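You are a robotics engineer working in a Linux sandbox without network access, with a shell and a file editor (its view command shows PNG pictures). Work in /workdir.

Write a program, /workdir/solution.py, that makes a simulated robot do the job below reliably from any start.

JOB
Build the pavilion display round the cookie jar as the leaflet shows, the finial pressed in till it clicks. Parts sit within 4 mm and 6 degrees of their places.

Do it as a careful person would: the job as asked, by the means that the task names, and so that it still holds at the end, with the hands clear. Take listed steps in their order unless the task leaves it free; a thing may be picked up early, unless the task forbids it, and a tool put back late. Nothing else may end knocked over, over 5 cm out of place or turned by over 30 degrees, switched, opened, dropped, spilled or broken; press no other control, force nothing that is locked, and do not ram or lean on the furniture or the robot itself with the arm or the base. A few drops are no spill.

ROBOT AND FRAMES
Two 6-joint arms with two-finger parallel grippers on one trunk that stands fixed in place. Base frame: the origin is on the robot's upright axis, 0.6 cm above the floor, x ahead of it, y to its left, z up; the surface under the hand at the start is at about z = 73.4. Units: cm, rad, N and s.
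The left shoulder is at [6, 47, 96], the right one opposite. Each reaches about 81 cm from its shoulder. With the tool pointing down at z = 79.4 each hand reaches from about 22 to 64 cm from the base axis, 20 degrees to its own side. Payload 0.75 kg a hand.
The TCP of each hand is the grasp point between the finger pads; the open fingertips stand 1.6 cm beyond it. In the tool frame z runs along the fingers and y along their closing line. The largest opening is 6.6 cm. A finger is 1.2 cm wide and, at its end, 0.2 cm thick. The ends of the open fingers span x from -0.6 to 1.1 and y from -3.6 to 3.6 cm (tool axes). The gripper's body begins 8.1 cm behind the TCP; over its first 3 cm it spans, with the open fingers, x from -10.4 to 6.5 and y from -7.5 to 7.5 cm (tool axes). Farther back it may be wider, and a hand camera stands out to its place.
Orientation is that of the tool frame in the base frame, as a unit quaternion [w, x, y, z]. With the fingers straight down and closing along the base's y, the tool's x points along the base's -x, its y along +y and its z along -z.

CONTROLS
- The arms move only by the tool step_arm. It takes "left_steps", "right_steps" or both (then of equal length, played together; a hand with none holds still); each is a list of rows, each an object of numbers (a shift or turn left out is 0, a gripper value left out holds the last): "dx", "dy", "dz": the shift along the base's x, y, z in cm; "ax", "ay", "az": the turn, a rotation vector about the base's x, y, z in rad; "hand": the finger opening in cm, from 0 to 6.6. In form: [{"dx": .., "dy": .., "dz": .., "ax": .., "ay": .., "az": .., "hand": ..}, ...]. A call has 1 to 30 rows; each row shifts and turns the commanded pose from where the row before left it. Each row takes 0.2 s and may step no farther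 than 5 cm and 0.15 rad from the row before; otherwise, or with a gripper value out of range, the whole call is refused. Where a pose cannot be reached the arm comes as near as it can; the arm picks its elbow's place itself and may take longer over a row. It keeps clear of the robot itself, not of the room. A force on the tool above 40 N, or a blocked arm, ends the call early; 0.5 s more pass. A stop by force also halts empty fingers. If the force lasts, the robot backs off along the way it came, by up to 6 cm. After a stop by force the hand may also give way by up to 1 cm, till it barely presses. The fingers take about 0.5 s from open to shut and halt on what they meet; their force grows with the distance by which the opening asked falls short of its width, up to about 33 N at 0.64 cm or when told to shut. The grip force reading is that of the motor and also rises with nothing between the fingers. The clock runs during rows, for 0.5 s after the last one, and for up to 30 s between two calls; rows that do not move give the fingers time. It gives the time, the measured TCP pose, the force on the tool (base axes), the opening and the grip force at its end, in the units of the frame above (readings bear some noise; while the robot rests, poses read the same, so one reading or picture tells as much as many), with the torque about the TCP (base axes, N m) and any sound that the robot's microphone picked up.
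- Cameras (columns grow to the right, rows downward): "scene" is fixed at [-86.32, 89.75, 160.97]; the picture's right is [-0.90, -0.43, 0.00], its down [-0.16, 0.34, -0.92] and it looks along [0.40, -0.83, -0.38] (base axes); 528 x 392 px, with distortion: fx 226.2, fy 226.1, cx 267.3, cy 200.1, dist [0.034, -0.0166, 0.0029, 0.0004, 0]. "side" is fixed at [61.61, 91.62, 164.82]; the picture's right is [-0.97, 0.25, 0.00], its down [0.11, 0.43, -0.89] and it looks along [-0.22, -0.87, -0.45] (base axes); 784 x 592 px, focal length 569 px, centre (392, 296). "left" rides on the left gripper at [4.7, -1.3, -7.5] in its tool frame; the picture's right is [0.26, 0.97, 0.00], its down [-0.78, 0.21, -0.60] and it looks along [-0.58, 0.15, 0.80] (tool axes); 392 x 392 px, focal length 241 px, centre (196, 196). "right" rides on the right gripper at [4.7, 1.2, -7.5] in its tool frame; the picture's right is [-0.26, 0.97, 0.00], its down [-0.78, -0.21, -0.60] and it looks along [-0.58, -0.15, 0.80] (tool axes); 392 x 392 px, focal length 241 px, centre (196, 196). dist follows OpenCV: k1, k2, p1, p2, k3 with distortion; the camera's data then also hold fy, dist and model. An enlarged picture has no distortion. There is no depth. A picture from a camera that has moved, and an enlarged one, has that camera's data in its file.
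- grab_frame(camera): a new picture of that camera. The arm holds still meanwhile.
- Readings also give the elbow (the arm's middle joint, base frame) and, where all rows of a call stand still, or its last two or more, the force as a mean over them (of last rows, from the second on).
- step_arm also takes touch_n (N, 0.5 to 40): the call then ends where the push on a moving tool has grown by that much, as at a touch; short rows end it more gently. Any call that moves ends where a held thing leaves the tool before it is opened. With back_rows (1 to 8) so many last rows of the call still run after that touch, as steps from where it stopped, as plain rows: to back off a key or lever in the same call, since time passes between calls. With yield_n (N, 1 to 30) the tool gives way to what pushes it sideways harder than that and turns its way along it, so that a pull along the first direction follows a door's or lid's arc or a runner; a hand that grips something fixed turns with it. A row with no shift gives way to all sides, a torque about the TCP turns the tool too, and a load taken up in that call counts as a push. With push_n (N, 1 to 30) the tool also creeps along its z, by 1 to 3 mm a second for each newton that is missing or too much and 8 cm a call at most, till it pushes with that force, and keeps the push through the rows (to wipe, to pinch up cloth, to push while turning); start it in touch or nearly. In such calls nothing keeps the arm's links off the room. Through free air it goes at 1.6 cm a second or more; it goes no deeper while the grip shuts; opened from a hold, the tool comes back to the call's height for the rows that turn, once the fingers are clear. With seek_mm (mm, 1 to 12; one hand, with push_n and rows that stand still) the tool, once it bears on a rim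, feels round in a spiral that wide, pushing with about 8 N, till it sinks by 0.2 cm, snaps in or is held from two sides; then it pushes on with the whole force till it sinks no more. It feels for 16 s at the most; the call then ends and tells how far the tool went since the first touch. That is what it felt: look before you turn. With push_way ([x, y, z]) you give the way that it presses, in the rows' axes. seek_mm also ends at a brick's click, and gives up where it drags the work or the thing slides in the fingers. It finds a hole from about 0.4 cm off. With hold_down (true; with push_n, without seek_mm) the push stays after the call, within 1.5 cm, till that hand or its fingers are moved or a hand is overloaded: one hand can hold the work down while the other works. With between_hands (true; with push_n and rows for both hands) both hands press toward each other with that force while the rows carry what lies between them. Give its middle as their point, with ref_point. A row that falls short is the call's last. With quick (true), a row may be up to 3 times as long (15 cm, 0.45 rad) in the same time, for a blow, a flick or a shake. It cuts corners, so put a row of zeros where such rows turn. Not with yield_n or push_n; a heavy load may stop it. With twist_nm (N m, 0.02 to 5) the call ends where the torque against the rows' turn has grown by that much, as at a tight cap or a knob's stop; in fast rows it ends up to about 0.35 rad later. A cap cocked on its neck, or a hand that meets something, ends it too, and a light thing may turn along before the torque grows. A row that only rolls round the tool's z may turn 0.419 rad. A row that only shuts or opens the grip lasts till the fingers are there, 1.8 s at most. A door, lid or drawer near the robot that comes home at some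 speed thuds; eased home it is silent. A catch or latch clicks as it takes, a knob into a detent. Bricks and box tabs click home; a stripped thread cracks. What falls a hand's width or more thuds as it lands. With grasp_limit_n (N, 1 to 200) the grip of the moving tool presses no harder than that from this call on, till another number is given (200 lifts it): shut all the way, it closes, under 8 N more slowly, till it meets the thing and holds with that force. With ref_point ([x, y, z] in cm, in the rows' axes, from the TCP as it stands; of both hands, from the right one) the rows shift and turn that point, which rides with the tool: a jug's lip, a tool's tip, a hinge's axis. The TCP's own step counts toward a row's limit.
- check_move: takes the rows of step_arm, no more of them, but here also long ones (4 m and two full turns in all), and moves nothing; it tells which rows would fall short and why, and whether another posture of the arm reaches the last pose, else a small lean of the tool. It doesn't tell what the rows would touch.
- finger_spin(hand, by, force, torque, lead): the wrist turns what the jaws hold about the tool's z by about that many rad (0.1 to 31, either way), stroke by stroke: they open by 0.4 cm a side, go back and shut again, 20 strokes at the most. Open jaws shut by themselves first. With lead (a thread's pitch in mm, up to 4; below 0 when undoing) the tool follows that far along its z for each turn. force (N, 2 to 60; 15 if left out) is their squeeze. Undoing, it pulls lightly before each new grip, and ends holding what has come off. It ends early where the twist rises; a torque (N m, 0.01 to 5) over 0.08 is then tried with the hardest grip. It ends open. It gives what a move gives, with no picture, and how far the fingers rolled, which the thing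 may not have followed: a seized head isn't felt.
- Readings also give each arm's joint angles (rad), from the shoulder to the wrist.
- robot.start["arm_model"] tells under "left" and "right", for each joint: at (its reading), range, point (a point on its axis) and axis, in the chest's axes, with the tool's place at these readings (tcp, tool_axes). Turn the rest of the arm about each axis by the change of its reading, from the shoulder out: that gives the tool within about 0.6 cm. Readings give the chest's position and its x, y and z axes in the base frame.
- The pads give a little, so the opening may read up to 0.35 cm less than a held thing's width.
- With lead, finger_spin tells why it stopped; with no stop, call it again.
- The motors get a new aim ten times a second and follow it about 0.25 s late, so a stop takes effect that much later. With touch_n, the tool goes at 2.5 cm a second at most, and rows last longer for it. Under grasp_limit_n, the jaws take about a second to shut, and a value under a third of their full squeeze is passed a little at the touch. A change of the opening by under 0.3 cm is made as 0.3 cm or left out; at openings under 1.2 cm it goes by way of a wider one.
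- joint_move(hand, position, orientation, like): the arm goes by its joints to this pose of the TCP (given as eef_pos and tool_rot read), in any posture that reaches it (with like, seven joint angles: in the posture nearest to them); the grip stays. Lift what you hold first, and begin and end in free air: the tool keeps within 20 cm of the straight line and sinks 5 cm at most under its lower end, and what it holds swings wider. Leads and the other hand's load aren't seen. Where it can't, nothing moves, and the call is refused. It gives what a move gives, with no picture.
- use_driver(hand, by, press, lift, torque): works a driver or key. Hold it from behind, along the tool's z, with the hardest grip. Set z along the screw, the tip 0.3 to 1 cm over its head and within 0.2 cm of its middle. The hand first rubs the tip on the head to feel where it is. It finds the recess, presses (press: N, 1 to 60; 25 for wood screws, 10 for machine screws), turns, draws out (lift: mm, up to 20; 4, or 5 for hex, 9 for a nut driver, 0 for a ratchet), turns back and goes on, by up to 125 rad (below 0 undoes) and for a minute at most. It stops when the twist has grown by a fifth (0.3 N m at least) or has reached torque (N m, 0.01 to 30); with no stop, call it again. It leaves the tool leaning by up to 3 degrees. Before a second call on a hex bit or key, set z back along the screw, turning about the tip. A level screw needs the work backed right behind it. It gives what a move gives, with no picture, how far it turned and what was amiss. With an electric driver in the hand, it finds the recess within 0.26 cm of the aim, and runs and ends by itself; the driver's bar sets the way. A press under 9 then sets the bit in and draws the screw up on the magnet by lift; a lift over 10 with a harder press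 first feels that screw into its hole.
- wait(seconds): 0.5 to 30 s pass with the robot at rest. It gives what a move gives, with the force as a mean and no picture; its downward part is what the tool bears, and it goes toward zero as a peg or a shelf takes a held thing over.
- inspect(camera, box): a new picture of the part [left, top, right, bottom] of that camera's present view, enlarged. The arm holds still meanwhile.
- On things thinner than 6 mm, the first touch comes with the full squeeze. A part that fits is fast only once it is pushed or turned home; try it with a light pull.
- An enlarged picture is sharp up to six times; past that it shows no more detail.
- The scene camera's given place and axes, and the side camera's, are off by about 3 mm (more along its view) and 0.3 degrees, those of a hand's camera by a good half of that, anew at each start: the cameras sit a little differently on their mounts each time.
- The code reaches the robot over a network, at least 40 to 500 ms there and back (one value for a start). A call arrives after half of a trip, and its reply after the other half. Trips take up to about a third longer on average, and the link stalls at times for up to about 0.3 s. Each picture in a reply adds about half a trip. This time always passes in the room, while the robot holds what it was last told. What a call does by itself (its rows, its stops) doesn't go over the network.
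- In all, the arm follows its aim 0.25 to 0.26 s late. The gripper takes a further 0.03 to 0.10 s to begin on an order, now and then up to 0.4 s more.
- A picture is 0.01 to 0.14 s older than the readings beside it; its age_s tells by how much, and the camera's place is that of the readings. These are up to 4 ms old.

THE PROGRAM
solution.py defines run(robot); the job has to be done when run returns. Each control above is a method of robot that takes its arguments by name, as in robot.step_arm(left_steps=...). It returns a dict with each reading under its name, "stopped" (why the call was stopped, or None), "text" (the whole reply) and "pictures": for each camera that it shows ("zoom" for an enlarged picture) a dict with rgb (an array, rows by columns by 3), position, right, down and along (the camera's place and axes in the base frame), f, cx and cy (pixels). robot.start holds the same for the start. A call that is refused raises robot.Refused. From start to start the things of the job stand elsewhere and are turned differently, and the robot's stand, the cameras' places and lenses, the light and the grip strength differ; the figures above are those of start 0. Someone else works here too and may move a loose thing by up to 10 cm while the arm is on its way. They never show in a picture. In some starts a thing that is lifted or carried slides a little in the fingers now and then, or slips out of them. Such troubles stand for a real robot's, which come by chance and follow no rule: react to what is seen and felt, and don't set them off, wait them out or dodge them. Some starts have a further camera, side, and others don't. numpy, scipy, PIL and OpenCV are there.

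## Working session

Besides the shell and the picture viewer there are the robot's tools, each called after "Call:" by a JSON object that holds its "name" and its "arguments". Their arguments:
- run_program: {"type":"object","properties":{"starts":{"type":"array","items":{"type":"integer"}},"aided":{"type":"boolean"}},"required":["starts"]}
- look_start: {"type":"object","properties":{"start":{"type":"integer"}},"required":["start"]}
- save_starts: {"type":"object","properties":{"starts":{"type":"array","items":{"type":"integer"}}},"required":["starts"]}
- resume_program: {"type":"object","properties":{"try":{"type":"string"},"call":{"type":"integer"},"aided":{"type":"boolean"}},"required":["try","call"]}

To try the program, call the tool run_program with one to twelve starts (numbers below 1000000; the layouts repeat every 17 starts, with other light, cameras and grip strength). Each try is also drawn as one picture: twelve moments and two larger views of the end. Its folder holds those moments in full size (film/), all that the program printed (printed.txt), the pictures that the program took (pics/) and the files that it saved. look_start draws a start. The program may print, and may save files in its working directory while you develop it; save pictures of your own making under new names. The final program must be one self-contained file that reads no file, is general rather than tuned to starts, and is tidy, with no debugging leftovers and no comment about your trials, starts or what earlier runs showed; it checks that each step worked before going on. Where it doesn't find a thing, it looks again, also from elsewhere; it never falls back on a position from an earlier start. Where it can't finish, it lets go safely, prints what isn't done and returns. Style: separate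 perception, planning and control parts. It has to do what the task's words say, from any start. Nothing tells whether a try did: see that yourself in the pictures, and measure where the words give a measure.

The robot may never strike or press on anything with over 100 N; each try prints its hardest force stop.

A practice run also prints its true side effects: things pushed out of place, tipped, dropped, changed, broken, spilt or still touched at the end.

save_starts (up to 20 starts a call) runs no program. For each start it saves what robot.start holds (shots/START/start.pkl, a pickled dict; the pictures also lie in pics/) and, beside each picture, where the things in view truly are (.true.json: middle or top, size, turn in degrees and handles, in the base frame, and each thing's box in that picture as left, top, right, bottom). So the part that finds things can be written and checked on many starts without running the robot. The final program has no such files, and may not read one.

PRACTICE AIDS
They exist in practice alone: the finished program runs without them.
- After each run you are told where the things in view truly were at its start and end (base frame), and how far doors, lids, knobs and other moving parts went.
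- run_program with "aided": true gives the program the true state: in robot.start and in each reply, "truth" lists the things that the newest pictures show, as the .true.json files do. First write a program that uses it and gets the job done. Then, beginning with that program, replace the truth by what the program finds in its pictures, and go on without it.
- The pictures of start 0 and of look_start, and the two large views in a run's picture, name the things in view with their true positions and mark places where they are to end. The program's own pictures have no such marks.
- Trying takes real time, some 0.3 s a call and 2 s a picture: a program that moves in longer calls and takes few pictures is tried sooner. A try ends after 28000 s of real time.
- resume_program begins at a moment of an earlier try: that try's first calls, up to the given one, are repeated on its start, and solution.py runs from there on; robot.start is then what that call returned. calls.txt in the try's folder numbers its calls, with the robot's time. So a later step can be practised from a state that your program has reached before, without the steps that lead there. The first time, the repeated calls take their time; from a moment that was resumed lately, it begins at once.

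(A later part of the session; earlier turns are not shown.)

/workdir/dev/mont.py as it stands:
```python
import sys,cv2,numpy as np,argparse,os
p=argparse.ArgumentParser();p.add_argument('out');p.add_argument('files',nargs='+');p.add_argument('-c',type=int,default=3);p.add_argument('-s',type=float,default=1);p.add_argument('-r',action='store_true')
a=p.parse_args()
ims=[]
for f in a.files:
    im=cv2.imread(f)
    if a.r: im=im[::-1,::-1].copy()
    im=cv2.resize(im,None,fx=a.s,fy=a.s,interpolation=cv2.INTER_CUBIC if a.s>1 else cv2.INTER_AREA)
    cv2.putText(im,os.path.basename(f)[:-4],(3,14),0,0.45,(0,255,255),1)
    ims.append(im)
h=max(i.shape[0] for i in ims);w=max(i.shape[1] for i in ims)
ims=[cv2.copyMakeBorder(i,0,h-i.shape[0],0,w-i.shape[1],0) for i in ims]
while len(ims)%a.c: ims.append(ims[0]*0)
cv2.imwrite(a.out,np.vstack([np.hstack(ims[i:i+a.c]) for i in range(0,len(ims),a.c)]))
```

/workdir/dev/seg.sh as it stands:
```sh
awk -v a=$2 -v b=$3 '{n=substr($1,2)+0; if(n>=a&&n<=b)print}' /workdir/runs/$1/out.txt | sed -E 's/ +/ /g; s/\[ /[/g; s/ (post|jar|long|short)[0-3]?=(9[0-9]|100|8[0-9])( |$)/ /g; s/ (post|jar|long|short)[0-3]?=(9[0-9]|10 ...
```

```bash
cd /workdir; cat src/25_parts* src/57_seats*; ls runs/022_start1025/f057* runs/022_start1025/f115*
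```

```text
# =============================================================================
# Models: the kit and the robot
# =============================================================================

# A place to hold a part by: a point, the closing lines through it, the width there, how far the
# fingertips go past the point, and the greatest lean of the tool from the upright. A rough grip may
# turn the part in the fingers, so it serves only to lay the part down elsewhere.
Grip = namedtuple("Grip", "point lines width depth lean rough", defaults=[False])

HALF_TURNS = pose(R=rot_z(around(2)))
ALL_ROUND = pose(R=rot_z(around(24)))
PIN_PLACES = grid((-7, 7), (-5, 5), [0])


class Kind(Shape):
    """A kind of thing on the table, and how it is handled.

    rests: the ways it can lie on the table. turns: the turns that leave it as it was.
    mates: its points that enter the seat. lead: how far it goes in.
    play: how far off the mates may be as it starts in.
    """

    def __init__(self, name, solids, holes=(), rests=(np.eye(4),), turns=(np.eye(4),),
                 grips=(), mates=((0, 0, 0),), lead=0.0, play=0.0, spacing=0.6):
        super().__init__(solids, holes, spacing)
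        self.name, self.grips, self.lead, self.play = name, grips, lead, play
        self.rests, self.turns, self.mates = np.array(rests), np.array(turns), np.array(mates, float)
        self.round = turns is ALL_ROUND

    def nearest_copy(self, T, like):
        """Of the poses that look the same as T, the one that is turned least from like."""
        if self.round:
            return pose(T[:3, 3], swing(like[:3, 2], T[:3, 2]) @ like[:3, :3])
        return max(T @ self.turns, key=lambda copy: np.trace(like[:3, :3].T @ copy[:3, :3]))

    def resting(self, T, level):
        """The pose that a part comes to rest in when it is let go on the table at about T."""
        copy, rest = max(itertools.product(T @ self.turns, self.rests), key=lambda pair: pair[0][2, :3] @ pair[1][2, :3])
        M = copy[:3, :3] @ rest[:3, :3].T
        rest = pose(level * UP, rot_z(np.arctan2(M[1, 0] - M[0, 1], M[0, 0] + M[1, 1]))) @ rest
        return shifted(rest, (apply(T, self.middle) - apply(rest, self.middle)) * (1, 1, 0))


def beam(name, colour, half_span, lead):
    return Kind(name, [Block(loft((-0.78, half_span + 1.48, 0.78), (0.78, half_span + 1.48, 0.78)), colour)],
                [Hole((x, 0, 0.78 * side), 0.4, 0.09, side) for x, side in grid((-half_span, half_span), (-1, 1))],
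                rests=pose(0.8 * UP, rot_x([0, np.pi / 2])),
                turns=np.concatenate([HALF_TURNS, HALF_TURNS @ pose(R=rot_x(np.pi))]),
                grips=[Grip((x, 0, 0), (Y, -Y, UP, -UP), 1.6, 1.2, 1.0) for x in (0, 3 - half_span, half_span - 3)],
                mates=grid((-half_span, half_span), [0], [0]), lead=lead, play=0.12)


def lying(height, slope=0.0):
    return pose(height * UP, rot_y(np.pi / 2 + slope))


PLINTH = Kind("plinth",
              [Block(loft((0.24, 9.98, 7.975), (2.8, 9.98, 7.975)), "wood"),
               Solid(loft((0, 3.1, 10.4), (1.1, 3.1, 10.4), (1.9, 3.1, 9.2)))],
              [Hole(p + 2.8 * UP, 0.61, 0.08) for p in PIN_PLACES], turns=HALF_TURNS)
HOLDER = Kind("post holder", [Block(loft((0, 11.5, 2.96), (2.4, 11.5, 2.96)), "pale")],
              [Hole((9, 0, 2.4), 0.35, 0.08)])
LEAFLET = Kind("leaflet",
               [Block(np.vstack([grid((-21, 21), (-9.6, -9.3), [0.1]), grid((-21, 21), (5.8, 6.1), [26.4])]), "paper"),
                Solid(np.vstack([grid((-21, 21), (-9.2, 9.7), [0]), grid((-21, 21), [6], [26])]))],
               spacing=1.2)
JAR = Kind("cookie jar",
           [Turned([(0, 2.6), (4.62, 2.6)]), Turned([(4.62, 2.75), (5.57, 2.75), (5.7, 2.67)], "teal")],
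           rests=(np.eye(4), lying(2.6, -0.03)), turns=ALL_ROUND,
           grips=[Grip((0, 0, 5.1), (Y, -Y), 5.5, 1.5, 0.9)], lead=0.8, play=0.1)
POST = Kind("post",
            [Turned([(-1.6, 0.4), (-1.4, 0.54), (0, 0.54)], "wood"),
             Turned([(0, 1.27), (0.39, 1.27), (1.38, 0.97)], "dark"),
             Turned([(1.38, 0.81), (10, 0.81)], "wood"),
             Turned([(10, 0.345), (13.6, 0.345), (13.9, 0.18)], "pale")],
            rests=[lying(1.32, 0.052)], turns=ALL_ROUND,
            grips=[Grip((0, 0, 8.3), (Y, -Y), 1.6, 1.3, 1.3)], mates=[(0, 0, -1.6)], lead=1.6, play=0.1)
LONG_BEAM = beam("long beam", "red", 7, 3.9)
SHORT_BEAM = beam("short beam", "teal", 5, 2.3)
BEAMS = (LONG_BEAM, SHORT_BEAM)
WIDE_ROOF = Kind("wide roof",
                 [Block(loft((0, 10, 8), (0.97, 10, 8)), "wood"),
                  Hip(loft((0.97, 10.6, 8.6), (3.55, 5, 3.97))),
                  Block(loft((3.53, 2.58, 1.79), (5.14, 2.58, 1.79), (5.35, 2.36, 1.57)), "pale"),
                  *ribs((1.06, 10.6, 8.6), (3.46, 5, 3.97), 0.15)],
                 [Hole(p, 0.42, 0.1, -1) for p in PIN_PLACES], turns=HALF_TURNS,
                 grips=[Grip((0, 0, 4.65), (Y, -Y), 3.6, 0.7, 0.8), Grip((0, 0, 4.65), (X, -X), 5.2, 0.7, 0.8)],
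                 mates=PIN_PLACES, lead=0.7, play=0.13)
STEEP_ROOF = Kind("steep roof",
                  [Block(loft((0, 4.09, 3.09), (2.12, 4.09, 3.09)), "wood"),
                   Hip(loft((2.12, 5.1, 4.125), (7.5, 2.53, 0.77))),
                   Block(loft((7.5, 2.72, 0.725), (9.1, 2.72, 0.725)), "ridge"),
                   *ribs((2.26, 5.1, 4.125), (7.47, 2.53, 0.77), 0.155)],
                  [Hole((0, 0, 9.1), 0.305, 0.08)], turns=HALF_TURNS,
                  grips=[Grip((0, 0, 8.5), (Y, -Y), 1.5, 0.7, 0.8)],
                  mates=loft((0, 2.6, 1.8)), lead=1.8, play=0.12)
FINIAL = Kind("finial",
              [Turned([(-1, 0.18), (-0.85, 0.275), (0, 0.275)], "gold"),
               Turned([(0, 0.69), (0.3, 0.69), (0.5, 0.48)], "gold"),
               Turned([(0.5, 0.48), (0.9, 0.79), (1.9, 0.79), (2.6, 0.28)], "gold"),
               Turned([(2.6, 0.28), (3.4, 0.07)], "gold")],
              rests=[lying(0.8)], turns=ALL_ROUND,
              grips=[Grip((0, 0, 1.4), (Y, -Y), 1.6, 0.6, 1.1),
                     Grip((0, 0, 1.4), rot_x(grid((-0.45, 0.45), around(2)).sum(1)) @ Y, 1.8, 0.6, 0.9, rough=True),
                     *(Grip((0, y, 1.2), (UP, -UP), 4.4, 0.6, 0.9, rough=True) for y in (-0.2, 0.2))],
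              mates=[(0, 0, -1)], lead=1.0, play=0.07, spacing=0.3)
# Fingers that straddle the finial's spike, a little above its shoulder.
STRADDLE = Grip((0, 0, 3.7), (Y, -Y), 0.8, 1.1, 1.5)

KIT = (PLINTH, LEAFLET, WIDE_ROOF, STEEP_ROOF, HOLDER, POST, POST, POST, POST,
       LONG_BEAM, LONG_BEAM, SHORT_BEAM, SHORT_BEAM, JAR, FINIAL)
# Kinds whose outline does not tell which way round they lie.
TOLD_BY_HOLES = (HOLDER, *BEAMS)
HOLDER_SEATS = pose(grid((-9, -4.5, 0, 4.5), [0], [2.4]))
# The leaflet's steps in their order: a kind of part, and its seats in the plinth's frame.
STEPS = {JAR: pose([(0, 0, 2.0)]),
         POST: pose(PIN_PLACES + 2.8 * UP),
         LONG_BEAM: pose(grid([0], (-5, 5), [13.6])),
         SHORT_BEAM: pose(grid((-7, 7), [0], [15.2]), rot_z(np.pi / 2)),
         WIDE_ROOF: pose([(0, 0, 16.0)]),
         STEEP_ROOF: pose([(0, 0, 19.6)]),
         FINIAL: pose([(0, 0, 28.7)])}

# The kind of part whose pin, tenon or hole takes each kind.
BEARERS = {LONG_BEAM: POST, SHORT_BEAM: POST, WIDE_ROOF: POST, STEEP_ROOF: WIDE_ROOF, FINIAL: STEEP_ROOF}

WIDEST = 6.6
FINGERTIP = np.array([0.3, 0, 1.6])
# The outward normals of a finger's end and of its two narrow sides.
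FINGER_EDGES = np.array([(0, 0, 1), (-5.2, 0, 1.8), (5.2, 0, 1.1)])


def finger(side, opening=0.0):
    """The solids of one finger, in the tool's frame."""
    blade = np.vstack([grid((-0.17, 0.8), (0, 0.22), [1.6]), grid((-1.97, 1.9), (0.48, 2.32), [-3.6])])
    root = np.vstack([grid((-2.07, 2.0), (0.38, 2.42), [-3.5]), grid((-2.1, 2.9), (0.3, 2.8), (-4.6, -8))])
    blade, root = ((corners + opening / 2 * Y) * (1, side, 1) for corners in (blade, root))
    return [Block(blade, "dark"), Solid(root)]


FINGERS = {side: Shape(finger(side), spacing=1.5) for side in (-1, 1)}
LENS = Shape([Solid(grid((3, 6.8), (-3, 3), (-11, -6.8)))], spacing=1.5)
GRIPPER = Shape([Solid(grid((-4, 4), (-7.8, 7.8), (-12, -7.9))),
                 Solid(grid((-10.8, 0), (-3, 3), (-15, -7.9))),
                 Solid(grid((-3.8, 3.8), (-3.5, 3.5), (-23, -12)))], spacing=1.5)
LINK = Shape([Solid(grid((-3.2, 3.2), (-4, 4), (-3, 32)))], spacing=2)
# The front of the deck that the arms stand on, from midway between the shoulders.
DECK = Shape([Solid(grid((6, 13), (-66, 66), (-18, -12.2)))], spacing=1.5)


def far_first(world, seats):
    places = (world.plinth.world @ seats)[:, :3, 3]
    return seats[np.argsort(-np.min([norm(places - hand.shoulder) for hand in world.hands], 0))]


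def seated(world, part):
    return part.parent is world.plinth and part.seat is not None


def loose(world, kind):
    return [part for part in world.of_kind(kind) if part.known and not seated(world, part)]


def filled(world, seat):
    return any(seated(world, part) and norm((part.seat - seat)[:3, 3]) < 0.5 for part in world.parts)


def bearers(world, move):
    return [part for part in world.riders(move.base) if seated(world, part) and part.kind is BEARERS.get(move.part.kind)]


def destination(world, move):
    """Where a move's part goes, given how far the parts that take it are off their own seats."""
    T, under = move.base.world @ move.place, bearers(world, move)
    if not under:
        return T
    mates = apply(T, move.part.kind.mates)
    takers = [min(under, key=lambda part: norm(part.middle - mate)) for mate in mates]
    offs = np.array([apply(part.world @ inverse(move.base.world @ part.seat), mate) - mate
                     for part, mate in zip(takers, mates)])
    arms = mates - mates.mean(0)
    return twisted(T, np.r_[offs.mean(0), np.cross(arms, offs).sum(0) * UP / max((arms ** 2).sum(), 1)])


def misfit(world, move):
    """How far each mate of a move's part is from its place."""
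    return apply(move.part.world, move.part.kind.mates) - apply(destination(world, move), move.part.kind.mates)


def fits(world, move):
    """Whether a move's part lies at its destination."""
    T = destination(world, move)
    off = twist_to(T, move.part.kind.nearest_copy(move.part.world, T))
    return norm(off[:2]) < 0.7 and abs(off[2]) < 0.35 and norm(off[3:]) < max(0.08, 0.3 / move.part.kind.radius)


def holding(world, move, height):
    """The pose of the tool that holds a move's part at a height over its destination."""
    return shifted(destination(world, move), height * UP) @ inverse(move.part.local)


def entry_depth(world, move):
    return 0 if move.base is world.table else move.part.kind.lead


def hover_heights(world, move):
    """Heights over its seat at which a part clears all on the base, and the seat alone."""
    kind = move.part.kind
    above_all = world.shape_of(move.base).high[2] + 1 - apply(move.place, kind.corners)[:, 2].min()
    heights = np.arange(kind.lead + HOVER, max(above_all, kind.lead + HOVER) + 0.5)
    reachable = in_range(move.hand, move.hand.posture(np.array([holding(world, move, h) for h in heights])))
    return max(heights[reachable], default=heights[0]), heights[0]


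def scene_of(world, move):
    """Points round a move's part, its destination and what takes it there."""
    kind, T = move.part.kind, destination(world, move)
    near = np.vstack([part.skin for part in bearers(world, move) or [move.base]])
    near = near[cKDTree(apply(T, kind.mates)).query(near)[0] < 7]
    return np.vstack([apply(move.part.world, kind.corners), apply(T, kind.corners), near])


def watching_postures(world, move):
    """Yields postures for the free arm from which it sees a move's part go in, the best first."""
    hand, kind, T = move.hand, move.part.kind, destination(world, move)
    tool = T @ inverse(move.part.local)
    postures = hand.posture(np.array([tool, hand.tool.world, withdrawn(tool, standoff(kind))]))
    busy = [body for q in postures if np.isfinite(q).all() for body in arm_bodies(hand.shoulder, q, move.opening)]
    points = apply(T, np.vstack([some(kind.skin, 24), np.repeat(kind.mates + kind.lead * UP, 12 // len(kind.mates), 0)]))
    for distance, elevation in ((28, 0.35), (36, 0.55), (45, 0.75)):
        posture = viewpoint(world, world.other(hand), points, distance, elevation, 4, busy,
                            [move.part, *bearers(world, move)], heading(tool[:3, 1]) if kind is FINIAL else None)
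        if posture is not None:
            yield posture


# Stretches of the table that each hand looks over: a spot, and how steeply the camera looks down on it.
BEATS = {"right": [((42, -30), 1.35), ((42, -58), 1.35), ((86, -52), 0.75), ((84, -28), 0.75),
                   ((62, -40), 1.35), ((62, -14), 1.35), ((38, -5), 1.35)],
         "left": [((45, -15), 1.0), ((40, 5), 1.35), ((62, 8), 1.35), ((62, 28), 1.35), ((38, 28), 1.35)]}


def lookout(world, hand, spot, elevation=1.35):
    """A posture, above all that may stand on the table, from which a hand's camera sees a spot on it; or None."""
    busy = arm_bodies(world.other(hand).shoulder, PARKED, WIDEST)
    return viewpoint(world, hand, np.r_[spot[:2], world.level + 1][None], 45, elevation, TALLEST, busy)


def search_spots(world, part):
    """Spots on the table at which to look for a lost thing, the likeliest first, each with the nearer hand."""
    spots = grid(np.arange(-72, 40, 22), (28, 50, 72), [0])[:, [1, 0, 2]]
    if part.hint is not None:
        hint = part.hint * (1, 1, 0)
        spots = [hint, *(hint + 12 * rot_z(around(4)) @ X), *spots[np.argsort(norm(spots - hint))]]
    return [(min(world.hands, key=lambda hand: norm(spot - hand.shoulder)), spot) for spot in spots]


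runs/022_start1025/f0576.jpg
runs/022_start1025/f0577.jpg
runs/022_start1025/f1151.jpg
runs/022_start1025/f1152.jpg
```

```bash
cd /workdir; python dev/mont.py /tmp/m.png runs/022_start1025/f0576.jpg runs/022_start1025/f0577.jpg runs/022_start1025/f1151.jpg runs/022_start1025/f1152.jpg -c 2 -s 1.6; ls runs/022_start1025/pics | head -5;  ls runs/022_start1025/pics | wc -l
```

```text
000_left.json
000_left.png
000_right.json
000_right.png
000_scene.json
862
```

View /tmp/m.png

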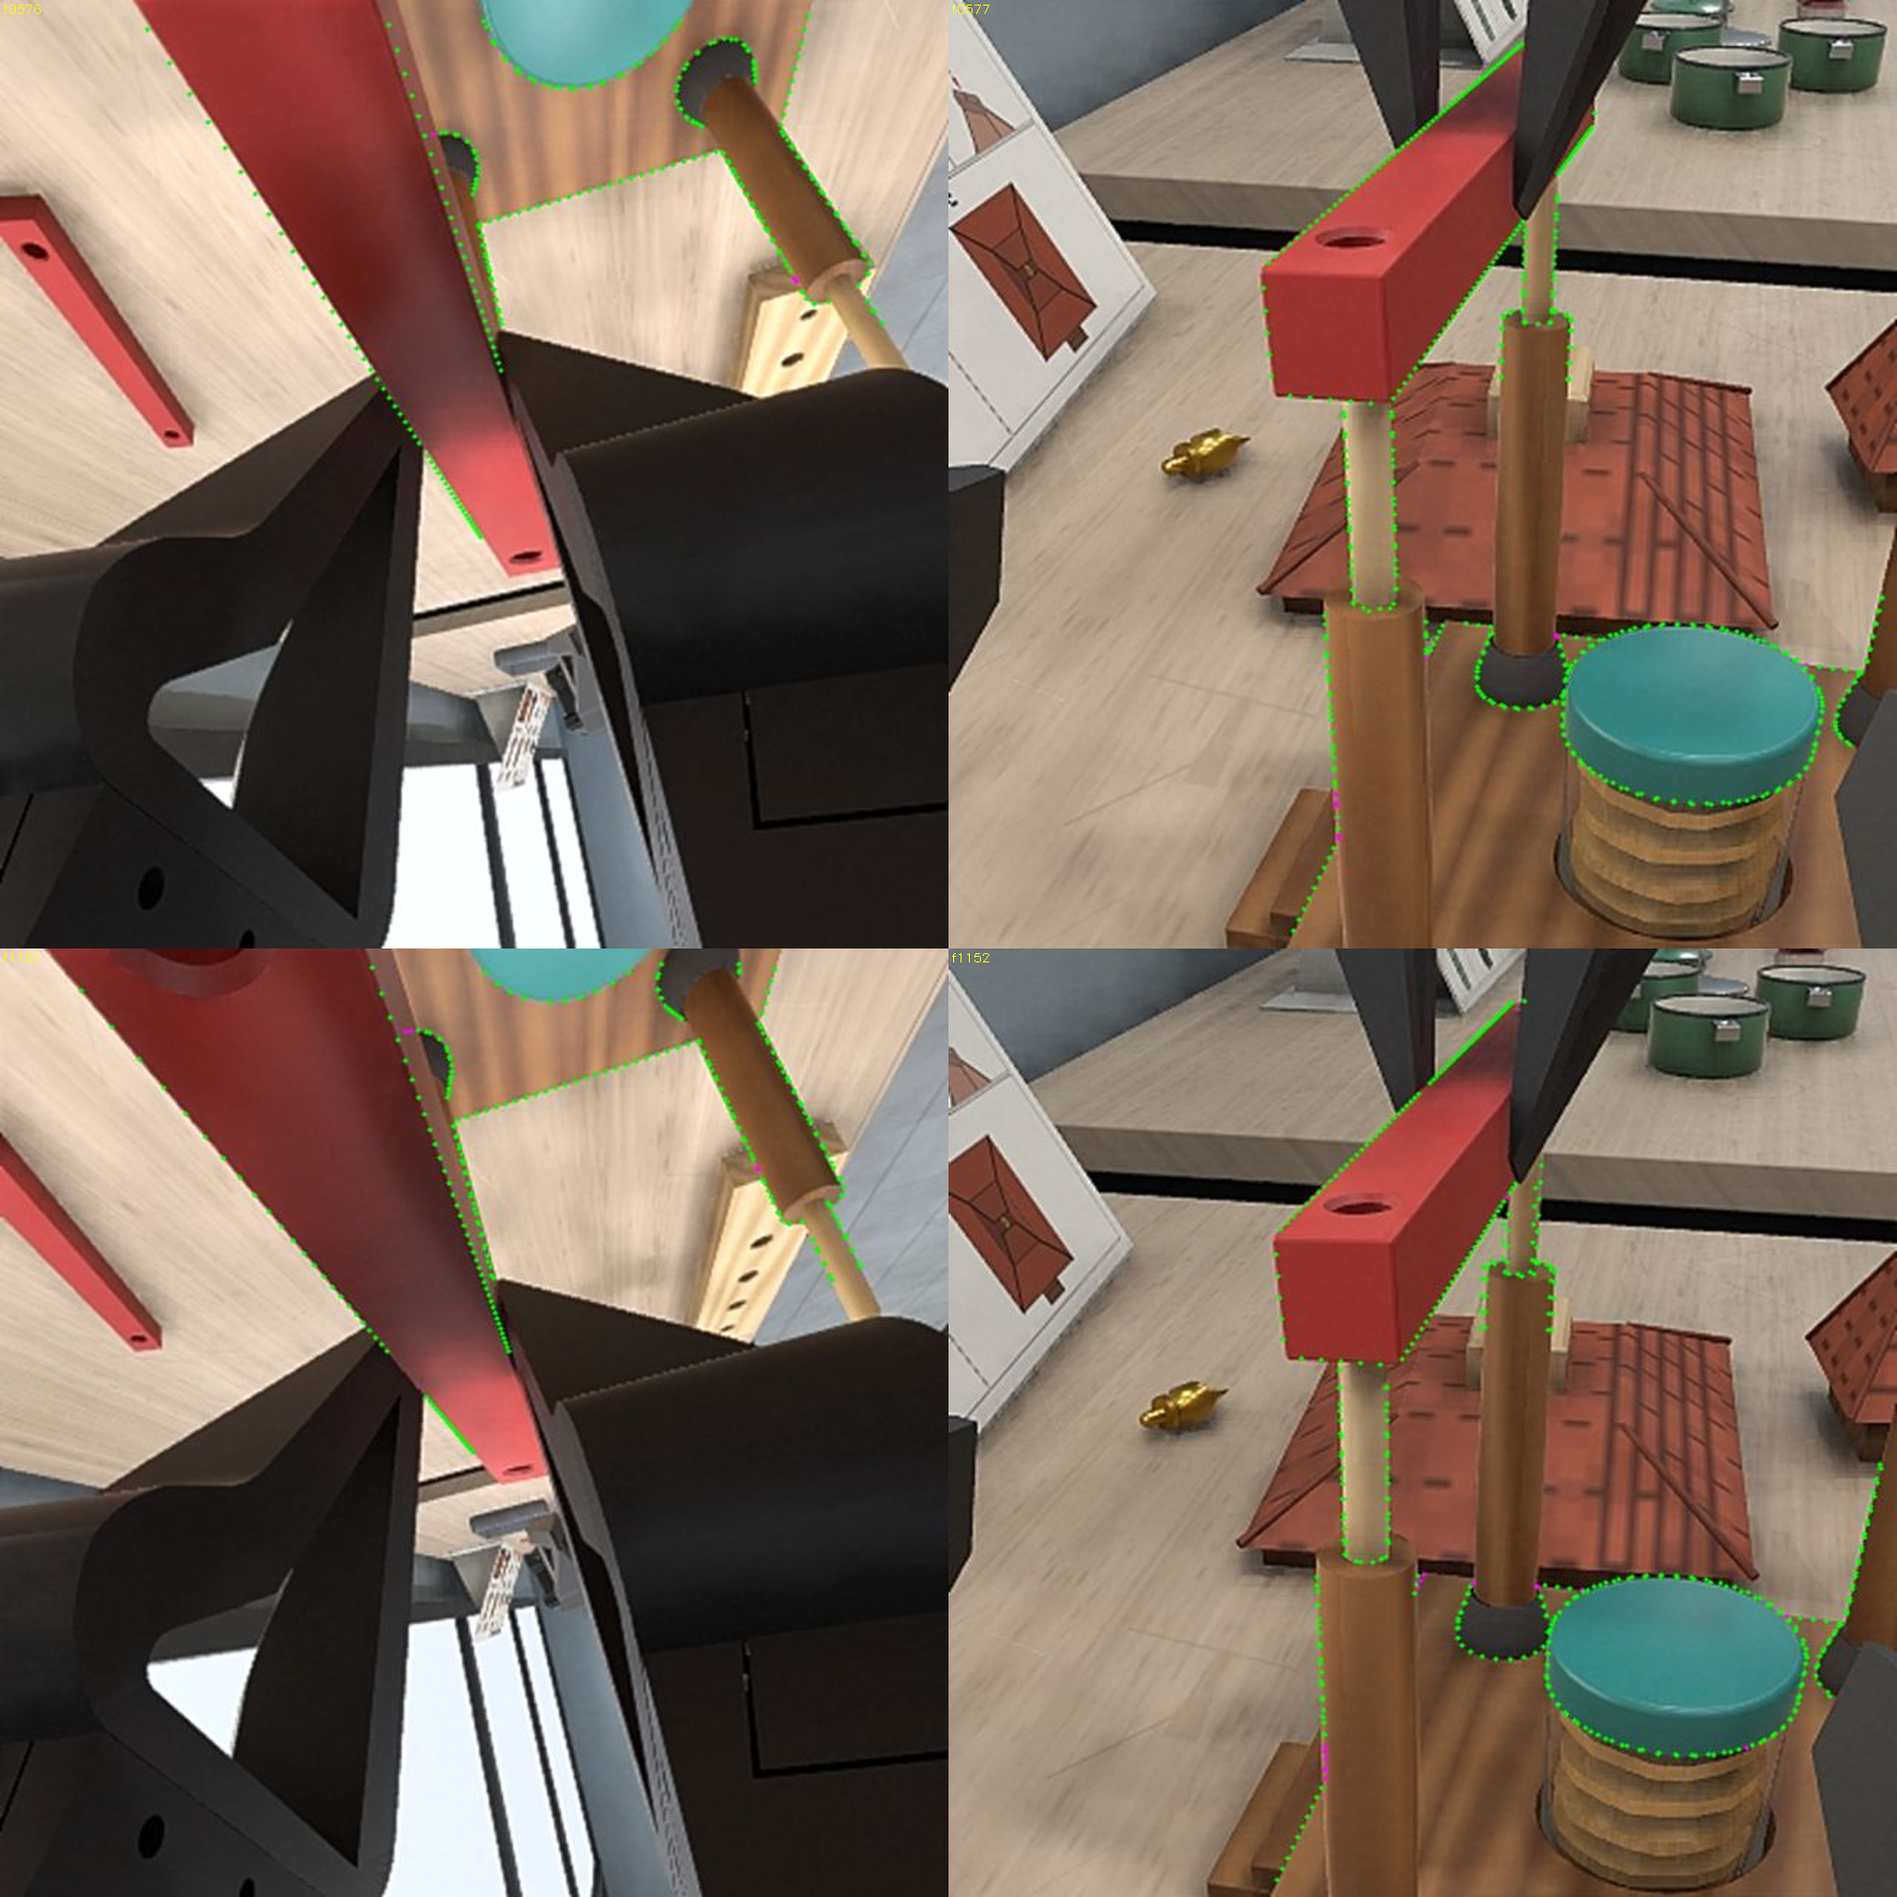

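```bash
cd /workdir; sh dev/seg.sh 022_start1025 205 460 160 | grep -E "misfit|RETRY|letgo|SET"
```

```text
[205] SET post0 left cost 2.1 lean 0.60>0.60 open 3.8 at [40.16 23.91 86.09] to plinth [7. 5. 2.8] t=310 real=449 cpu=80
[215] misfit [-0.07 -0.17 4.84] inhand [0.01 0.02 -0.02 0.01 0. -0. ]
[219] misfit [-0.08 0.2 1.87] inhand [0. 0.02 -0.05 0.01 0. -0. ]
[233] misfit [0.18 -0.36 1.64] inhand [0.01 0. -0.08 0. -0.01 -0. ]
[233] RETRY post0
[237] misfit [0.26 -0.53 3.19] inhand [0.01 0. -0.13 -0. -0.02 -0. ]
[243] misfit [0.09 0.23 1.66] inhand [-0. 0. -0.08 -0. -0.01 -0. ]
[252] misfit [-0.02 0.25 1.65] inhand [-0.09 -0. -0.03 -0. 0.07 0. ]
[252] RETRY post0
[256] misfit [0.11 0.01 3.26] inhand [-0.08 -0.01 -0.06 -0. 0.06 0. ]
[260] misfit [-0.1 0.23 1.66] inhand [-0.1 -0. -0.01 -0. 0.08 0. ]
[270] misfit [0.29 0.29 1.67] inhand [-0.11 -0.03 -0.03 -0.01 0.08 0.01]
[270] RETRY post0
[274] misfit [0.35 0.21 2.92] inhand [-0.1 -0.02 -0. -0.01 0.08 0.01]
[278] misfit [-0.08 -0.35 2.16] inhand [-0.11 -0.01 -0.01 -0.01 0.08 0.01]
[286] misfit [-0.08 -0.06 0.96] inhand [-0.13 -0.01 -0.01 -0.01 0.09 0.01]
[290] letgo [0.22 -0.35 0.09]
[323] SET post2 right cost 2.6 lean 0.74>0.75 open 3.8 at [38.28 14.97 86.06] to plinth [-7. -5. 2.8] t=437 real=572 cpu=85
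[337] misfit [-0.21 0.17 4.68] inhand [-0. 0.02 -0.33 0.01 -0.01 -0.01]
[341] misfit [-0.27 0.18 2.22] inhand [0.01 0.03 -0.41 0.01 -0. -0.01]
[350] misfit [-0.08 0.23 1.83] inhand [-0.09 0.08 -0.51 0.01 0.04 -0.02]
[350] RETRY post2
[354] misfit [-0.28 0.23 2.98] inhand [-0.1 0.09 -0.61 0.02 0.04 -0.02]
[357] misfit [0.01 -0.03 2.24] inhand [-0.06 0.08 -0.53 0.02 0.04 -0.02]
[364] misfit [-0.01 0.09 1.86] inhand [-0.09 0.1 -0.58 0.02 0.06 -0.02]
[364] RETRY post2
[368] misfit [-0.2 0.29 2.97] inhand [-0.1 0.1 -0.65 0.02 0.07 -0.02]
[372] misfit [0.12 -0.06 2.1 ] inhand [-0.13 0.1 -0.62 0.02 0.07 -0.02]
[377] misfit [0.24 -0.06 1.92] inhand [-0.12 0.1 -0.62 0.02 0.08 -0.02]
[377] RETRY post2
[381] misfit [0.24 -0.05 2.88] inhand [-0.14 0.09 -0.6 0.02 0.08 -0.02]
[385] misfit [-0.25 0.27 2.23] inhand [-0.13 0.09 -0.56 0.02 0.09 -0.02]
[391] misfit [-0.09 0.11 1.88] inhand [-0.2 0.1 -0.57 0.02 0.1 -0.02]
[391] RETRY post2
[395] misfit [-0.21 0.1 2.88] inhand [-0.18 0.09 -0.55 0.02 0.1 -0.02]
[398] misfit [0.33 0.34 2.47] inhand [-0.18 0.09 -0.54 0.02 0.11 -0.02]
[406] misfit [0.08 0.19 1.87] inhand [-0.2 0.07 -0.53 0.01 0.13 -0.02]
[406] RETRY post2
[410] misfit [-0.02 0.17 2.82] inhand [-0.21 0.07 -0.51 0.01 0.13 -0.02]
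[413] misfit [-0.2 -0.11 2.12] inhand [-0.22 0.07 -0.51 0.01 0.13 -0.01]
[420] misfit [0.04 -0.16 1.9 ] inhand [-0.2 0.09 -0.48 0.02 0.14 -0.02]
[420] RETRY post2
[422] SETBACK the post would not go in
[422] SET post2 right cost 2.6 lean 0.75>0.75 open 3.8 at [48.02 -27.51 86.43] to plinth [-7. -5. 2.8] t=527 real=686 cpu=88
[434] misfit [0.04 -0.11 4.38] inhand [0.09 0.1 -0.43 0.02 0.1 -0.02]
[438] misfit [0.03 -0.1 2.09] inhand [0.08 0.1 -0.37 0.02 0.1 -0.02]
[443] misfit [0.01 -0.09 1.29] inhand [0.03 0.08 -0.34 0.02 0.09 -0.02]
[448] letgo [0.06 -0.04 0.02]
```

```bash
cd /workdir; cat src/50_space*; cat src/30_fit*
```

```text
# =============================================================================
# Planning: postures, clearances, routes and viewpoints
# =============================================================================

PARKED = np.array([0, -0.65, 2.0, 0, 1.6, 0])
LOWEST_JOINTS = np.array([-1.9, -1.2, 0.58, -2.6, 0.3, -2.85])
HIGHEST_JOINTS = np.array([1.9, 1.195, 2.8, 2.6, 2.1, 2.85])
JOINT_RESERVE = np.array([0.5, 0.025, 0.2, 0.4, 0.08, 0.17])
TRAVEL_GAP, ARM_GAP, TALLEST = 2.5, 3.5, 32
SIDESTEPS = np.vstack([np.zeros(3), *(rot_z(around(8)) @ step for step in ((1.5, 0, 3), (4, 0, 2)))])


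def in_range(hand, q, reserve=0):
    """Whether postures keep within the joints' working range, widened by a share of their reserve."""
    readings, spare = q - hand.offsets, reserve * JOINT_RESERVE
    return ((readings > LOWEST_JOINTS - spare) & (readings < HIGHEST_JOINTS + spare)).all(-1)


def strain(hand, q):
    """How awkward postures are: infinite out of reach, near a limit or near a straight wrist."""
    _, lift, elbow, forearm, pitch, roll = np.moveaxis(q, -1, 0)
    cost = ((beyond(1.15, elbow) / 0.35) ** 2 + (beyond(elbow, 2.4) / 0.3) ** 2 + (beyond(lift, 1.05) / 0.1) ** 2
            + (beyond(0.7, pitch) / 0.3) ** 2 + (beyond(pitch, 1.85) / 0.2) ** 2 + 0.15 * forearm ** 2 + 0.1 * roll ** 2)
    return np.where(in_range(hand, q), cost, np.inf)


def cheapest(costs, surcharge, most):
    """The index of the least cost once a slow surcharge is added, or None; it tries at most so many."""
    best, least = None, np.inf
    for k in np.argsort(costs)[:most]:
        if costs[k] >= least:
            break
        total = costs[k] + surcharge(k)
        if total < least:
            best, least = k, total
    return best


class Room:
    """The table and the bodies, each (shape, pose), that an arm has to keep clear of."""

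    def __init__(self, level, things, arm=()):
        self.level = level
        self.clouds = [(apply(T, shape.skin), extra) for bodies, extra in ((things, 0), (arm, ARM_GAP))
                       for shape, T in bodies]
        self.lows = np.array([points.min(0) - extra for points, extra in self.clouds]).reshape(-1, 3)
        self.highs = np.array([points.max(0) + extra for points, extra in self.clouds]).reshape(-1, 3)

    def gap(self, bodies, most=TRAVEL_GAP):
        """The least distance of these bodies from the room, capped at most."""
        lowest = min(apply(T, shape.corners)[:, 2].min() for shape, T in bodies)
        return self.gap_to_things(bodies, min(most, lowest - self.level))

    def gap_to_things(self, bodies, most):
        for shape, T in bodies:
            corners = apply(T, shape.corners)
            near = ((self.lows < corners.max(0) + most) & (self.highs > corners.min(0) - most)).all(1)
            for points, extra in itertools.compress(self.clouds, near):
                most = shape.gap((points - T[:3, 3]) @ T[:3, :3], most + extra) - extra
        return most


def straight(hand, q, shift):
    """Joints that carry the tool along a line from the posture q, drawn in or tilted where they must be."""
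    T = shifted(forward(hand.shoulder, q), np.linspace(0 * shift, shift, int(norm(shift) / 1.5) + 2))
    wrist = withdrawn(T, HAND_LENGTH)[:, :3, 3] - hand.shoulder
    path = backward(hand.shoulder, shifted(T, -unit(wrist) * beyond(norm(wrist), max(58.5, norm(wrist[0])))[:, None]))
    path[:, 4] = np.minimum(path[:, 4], max(q[4], HIGHEST_JOINTS[4] + hand.offsets[4]))
    return path


def route(world, hand, goal):
    """A clear path of joints up, across and down to the goal, as low as may be; None if there is none."""
    load = world.held_by(hand)
    room = Room(world.level, world.things([load]), world.other(hand).bodies())

    def bodies(q):
        arm = arm_bodies(hand.shoulder, q, hand.opening)
        return arm + ([(load.kind, arm[0][1] @ load.local)] if load else [])

    def clear(path, needed):
        return in_range(hand, path, 1).all() and all(room.gap(bodies(q)) >= needed for q in some(path, len(path)))

    def rise(path, height):
        lowest = min(apply(T, shape.corners)[:, 2].min() for shape, T in bodies(path[-1]))
        return np.vstack([path, straight(hand, path[-1], beyond(world.level + height, lowest) * UP)[1:]])

    def way_out(q):
        """A short step aside, or none, from where the arm can rise straight up."""
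        steps = [straight(hand, q, shift) for shift in SIDESTEPS]
        margins = np.minimum((1.0, 0.6, least), room.gap(bodies(q)) - 0.2)
        return next((step for margin in margins for step in steps if clear(rise(step, 20)[1:], margin)), steps[0])

    least = min(room.gap(bodies(q), 0.45) for q in (hand.joints, goal)) - 0.2
    out, back = way_out(hand.joints), way_out(goal)
    unseen = [apply(part.kind.rests[0], world.shape_of(part).corners)[:, 2].max() for part in world.riders(None)]
    for by in ([], [PARKED]):
        for height in np.arange(max([5 if load else 12] + [top + TRAVEL_GAP for top in unseen]), 46, 4):
            up, down = rise(out, height), rise(back, height)[::-1]
            stops = [up[-1], *by, down[0]]
            across = np.vstack([np.linspace(a, b, int(np.abs(b - a) @ (30, 30, 22, 10, 12, 6)) + 2)
                                for a, b in zip(stops, stops[1:])])
            if clear(across[2:-2], 0.9 * TRAVEL_GAP) and clear(np.vstack([up, down]), least):
                return np.vstack([up, across, down])
    return None


def viewpoint(world, hand, points, distance, elevation, floor, busy, subjects=(), across=None):
    """A posture from which a hand's camera has a clear view of points on the subjects, or None.

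    It stays above the floor and clear of the busy arm's bodies and, where it can, looks aslant to the heading across.
    """
    tries = grid(around(24), elevation + np.array([-0.15, 0, 0.2, 0.45]),
                 distance * np.array([0.8, 1, 1.25, 1.6, 2.0]), around(8))
    eyes = pose(points.mean(0), rot_z(tries[:, 0]) @ rot_y(np.pi / 2 + tries[:, 1]) @ rot_z(tries[:, 3]))
    eyes = withdrawn(eyes, tries[:, 2])
    tools = eyes @ inverse(hand.camera.local @ pose(R=rot_x(0.33)))
    q = backward(hand.shoulder, tools)
    costs = (0.4 * strain(hand, q) + 3 * np.abs(tries[:, 1] - elevation) + 2.5 * np.abs(np.log(tries[:, 2] / distance))
             + 0.15 * np.nan_to_num(norm(q - hand.joints)))
    lowest = (tools[:, 2, :3] @ np.vstack([GRIPPER.corners, loft((1.6, 1, 3.6))]).T).min(1) + tools[:, 2, 3]
    costs[lowest < world.level + floor] = np.inf
    if across is not None:
        costs += 3 * (np.abs(np.cos(tries[:, 0] - across)) - 0.75) ** 2
    room, blockers = Room(world.level, world.things(), busy), world.things(subjects) + list(busy)

    def surcharge(k):
        if room.gap(arm_bodies(hand.shoulder, q[k], WIDEST), 3) < 3:
            return np.inf
        return 5 * hidden_by(blockers, points, eyes[k, :3, 3], 0).mean()

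    best = cheapest(costs, surcharge, 300)
    return None if best is None else q[best]


# =============================================================================
# Perception: fitting outlines to the edges in a picture, in the camera's frame
# =============================================================================

TABLE_RGB = np.array([200.0, 180.0, 160.0])
# Middle and spread of each material's (log red/green, log green/blue), once balanced on the table.
CHROMA = {"table": ((0.11, 0.12), (0.04, 0.045)),
          "wood": ((0.38, 0.42), (0.12, 0.15)),
          "pale": ((0.14, 0.34), (0.07, 0.1)),
          "tile": ((0.66, 0.24), (0.17, 0.12)),
          "ridge": ((0.66, 0.2), (0.19, 0.14)),
          "red": ((0.95, 0.02), (0.28, 0.10)),
          "teal": ((-0.80, 0.02), (0.35, 0.10)),
          "gold": ((0.28, 1.10), (0.18, 0.42)),
          "paper": ((0.0, -0.01), (0.04, 0.05))}
DARK = ("dark", "hole")
EYE = np.zeros(3)


def chroma(rgb):
    logs = np.log(rgb + 4.0)
    return logs[..., :2] - logs[..., 1:]


def likeness(rgb, material):
    """From 0 to 1, how well balanced colours match a material."""
    if material in DARK:
        return 1 / (1 + (rgb.max(-1) / 105) ** 6)
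    middle, width = CHROMA[material]
    match = 1 / (1 + ((((chroma(rgb) - middle) / width) ** 2).sum(-1) / 3.5) ** 3)
    return match * (rgb.min(-1) > 170) if material == "paper" else match


def balance(pixels):
    """The gains that give the table, the commonest pale surface among the pixels, its usual colour."""
    pixels = pixels[pixels.sum(1) > 250].astype(float)
    tints, middle = chroma(pixels), 1.3 * chroma(TABLE_RGB)
    for radius in (0.1, 0.07, 0.05, 0.05):
        table = norm(tints - middle) <= max(radius, np.percentile(norm(tints - middle), 10))
        middle = np.median(tints[table], 0)
    return TABLE_RGB / np.median(pixels[table], 0)


class Picture:
    """A colour-balanced picture from a hand's camera. Its frame is (right, down, along)."""

    def __init__(self, data, hand, gain):
        self.rgb = (data["rgb"] * gain).astype(np.float32)
        self.hand, self.readings, self.f = hand, hand.readings, data["f"]
        self.centre = np.array([data["cx"], data["cy"]]) - 0.5
        self.size = np.array(self.rgb.shape[1::-1])

    def project(self, points):
        return self.f * points[..., :2] / np.maximum(points[..., 2:], 1e-3) + self.centre

    def rays(self, pixels):
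        return np.c_[(pixels - self.centre) / self.f, np.ones(len(pixels))]

    def contains(self, pixels, margin=0):
        return ((pixels >= margin) & (pixels <= self.size - 1 - margin)).all(-1)

    def sample(self, pixels, blur):
        pixels = np.clip(pixels, -10, 2000).astype(np.float32)
        return cv2.remap(cv2.GaussianBlur(self.rgb, (0, 0), blur), pixels[..., 0], pixels[..., 1],
                         cv2.INTER_CUBIC, borderMode=cv2.BORDER_REPLICATE).clip(0)


class Scan:
    """Short lines across a shape's expected outline, and the edges found on them."""

    HALF, PEAKS = 32, 4

    def __init__(self, picture, shape, T, others):
        self.picture = picture
        spacing = max(6 * norm(apply(T, shape.middle)) / picture.f, shape.radius / 40)
        spacing = min(spacing, shape.radius / 7)
        points, tangents, normals, materials, runs = shape.outline(inverse(T)[:3, 3], spacing)
        points, tangents, normals = apply(T, points), tangents @ T[:3, :3].T, normals @ T[:3, :3].T
        keep = picture.contains(picture.project(points), 5) & (points[:, 2] > 2)
        keep[keep] = ~hidden_by(others, points[keep] - 0.25 * unit(points[keep]), EYE, 0.03)
        for material in set(materials[keep]):
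            rows = keep & (materials == material)
            keep[rows] = ~hidden_by(others + [(shape, T)], 4 * points[rows], EYE, -0.01, material)
        self.points, self.materials, self.runs = points[keep], materials[keep], runs[keep]
        self.pixels, self.scale = picture.project(self.points), picture.f / self.points[:, 2]
        across = np.cross(tangents[keep], self.points)
        across *= (np.sign((across * normals[keep]).sum(1)) / (norm(across[:, :2]) + 1e-9))[:, None]
        self.normals = across[:, :2]
        self.jacobian = np.c_[across, np.cross(self.points - T[:3, 3], across)] * self.scale[:, None]

    def measure(self, cov):
        """Scores edges along each line, as far out as the covariance lets the outline lie."""
        self.sigma = np.sqrt(((self.jacobian @ cov) * self.jacobian).sum(1))
        self.step = float(np.clip(2.6 * np.percentile(self.sigma, 80) / (self.HALF - 5), 0.8, 6))
        offsets = np.arange(-self.HALF, self.HALF + 1) * self.step
        lines = self.pixels[:, None] + offsets[:, None] * self.normals[:, None]
        along = self.normals[:, None, ::-1] * (-1.6, 1.6)
        rgb = self.picture.sample(np.concatenate([lines - along, lines, lines + along]), 0.35 + 0.35 * self.step)
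        rgb = rgb.reshape(3, *lines.shape[:2], 3).mean(0)
        slope = norm(np.roll(rgb, -1, 1) - np.roll(rgb, 1, 1))
        inner = (np.roll(rgb, 2, 1) + np.roll(rgb, 3, 1)) / 2
        outer = (np.roll(rgb, -2, 1) + np.roll(rgb, -3, 1)) / 2
        brighter = np.log((outer.sum(-1) + 30) / (inner.sum(-1) + 30))
        contrast = np.hypot(norm(chroma(outer) - chroma(inner)) / 0.12, brighter / 0.3)
        match = np.empty_like(slope)
        for material in set(self.materials):
            rows = self.materials == material
            inside, outside = likeness(inner[rows], material), likeness(outer[rows], material)
            if material in DARK:
                outside = np.clip(1.15 - brighter[rows] / 0.4, 0, 1.15)
            match[rows] = inside * (1 - 0.8 * outside)
        before, after = np.roll(slope, 1, 1), np.roll(slope, -1, 1)
        sharp = slope / cv2.dilate(slope + 1e-6, np.ones((1, 7), np.uint8))
        score = match * contrast ** 2 / (1 + contrast ** 2) * sharp ** 2
        score *= (slope >= before) & (slope > after) & self.picture.contains(lines, 2)
        score[:, :4] = score[:, -4:] = 0
        self.profile = score.astype(np.float32)
        exact = offsets + self.step * (after - before) / np.maximum(2 * (2 * slope - before - after), 1e-6)
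        best = np.argsort(-score, 1)[:, :self.PEAKS]
        self.scores = np.take_along_axis(score, best, 1)
        self.offsets = np.take_along_axis(exact, best, 1) * (self.scores > 0)
        self.noise = np.hypot(0.7 * self.step, 0.025 * self.scale)
        bias = np.hypot(0.2 * self.step, 0.01 * self.scale)
        self.variance = self.noise ** 2 / 4 + np.bincount(self.runs)[self.runs] * bias ** 2

    def nearness(self, twists, width):
        """For each twist of the shape, how well each line's edges agree with it."""
        moved = (twists @ self.jacobian.T)[..., None]
        return self.scores * np.exp(-0.5 * ((self.offsets - moved) / width[:, None]) ** 2)


class Fit:
    """Moves a shape, within a prior covariance, till its outline lies on the picture's edges.

    It gives the pose, and what the picture alone says about a twist from it, as an information matrix
    and a pull. sought: the number of outline points looked for. support: the share of them that was
    found. strength: how clear their edges are. holes: the evidence for the shape's holes, or, from near, against.
    """

    CLUTTER, FEWEST = 0.06, 12
    # The ridge stands out little from the tiles, so a miss on its outline counts only for this much.
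    FAINT = 0.4

    def __init__(self, picture, shape, start, cov, others):
        self.shape, self.pose = shape, start
        self.prior, self.moved = np.linalg.inv(cov), np.zeros(6)
        for starts in (30, 10, 4, 1, 1):
            self.scan = Scan(picture, shape, self.pose, others)
            self.sought = len(self.scan.points)
            if self.sought < self.FEWEST:
                self.support = self.strength = self.holes = 0.0
                return
            self.scan.measure(cov)
            change = self._solve(cov, starts)
            self.pose = twisted(self.pose, change)
            self.moved = twist_to(start, self.pose)
            if np.abs(self.scan.jacobian @ change).max() < 2.5 and self.scan.step < 1:
                break
            cov = 9 * np.linalg.inv(self.information + 9 * self.prior) + 0.02 * cov
        self.pull = self.prior @ self.moved

    @property
    def merit(self):
        """Ranks rival fits of one thing. Holes count most, as they tell which way round it lies."""
        return (self.support - 0.6) * self.sought + 3 * self.holes if self.support else -np.inf

    def _solve(self, cov, starts):
        scan, J = self.scan, self.scan.jacobian
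        x = np.vstack([np.zeros(6), self._guesses(cov, starts - 1)])
        for slack in (0.3, 0.2, 0.13, 0.08, 0.05, 0.03, 0.01, 0, 0, 0):
            width = np.hypot(scan.noise, slack * scan.sigma)
            near = scan.nearness(x, width)
            near /= self.CLUTTER + near.sum(-1, keepdims=True)
            near /= (scan.variance + width ** 2 - scan.noise ** 2)[:, None]
            information = (J.T * near.sum(-1)[:, None]) @ J
            pull = (near * scan.offsets).sum(-1) @ J - self.prior @ self.moved
            x = np.linalg.solve(information + self.prior, pull[..., None])[..., 0]
        near = scan.nearness(x, scan.noise).sum(-1)
        evidence = np.log1p(near / self.CLUTTER)
        best = np.argmax(evidence.sum(1) - self._cost(x))
        self.hits = np.minimum(near[best] / (2 * self.CLUTTER), 1)
        misses = (1 - self.hits) * np.where(scan.materials == "ridge", self.FAINT, 1)
        self.support, self.strength = self.hits.sum() / (self.hits + misses).sum(), evidence[best].mean()
        self.holes = (self.hits - np.clip((scan.scale - 6) / 16, 0, 0.5))[scan.materials == "hole"].sum()
        self.information = information[best]
        return x[best]

    def _guesses(self, cov, count):
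        """The most promising of many random twists."""
        scan = self.scan
        draws = np.random.default_rng(0).standard_normal((60 * count, 6))
        draws = draws * np.linspace(0.3, 1.3, len(draws))[:, None] @ np.linalg.cholesky(cov).T
        width = 2 * int(np.clip(np.median(scan.sigma) / scan.step / 4, 1, 3)) + 1
        wide = np.log1p(cv2.dilate(scan.profile, np.ones((1, width), np.uint8)) / self.CLUTTER)
        columns = np.clip(np.rint(draws @ scan.jacobian.T / scan.step) + Scan.HALF, 0, 2 * Scan.HALF)
        worth = cv2.blur(wide, (width, 1))[np.arange(len(wide)), columns.astype(int)].sum(1)
        return draws[np.argsort(self._cost(draws) - worth)[:count]]

    def _cost(self, changes):
        total = changes + self.moved
        return 1.5 * ((total @ self.prior) * total).sum(1)
```

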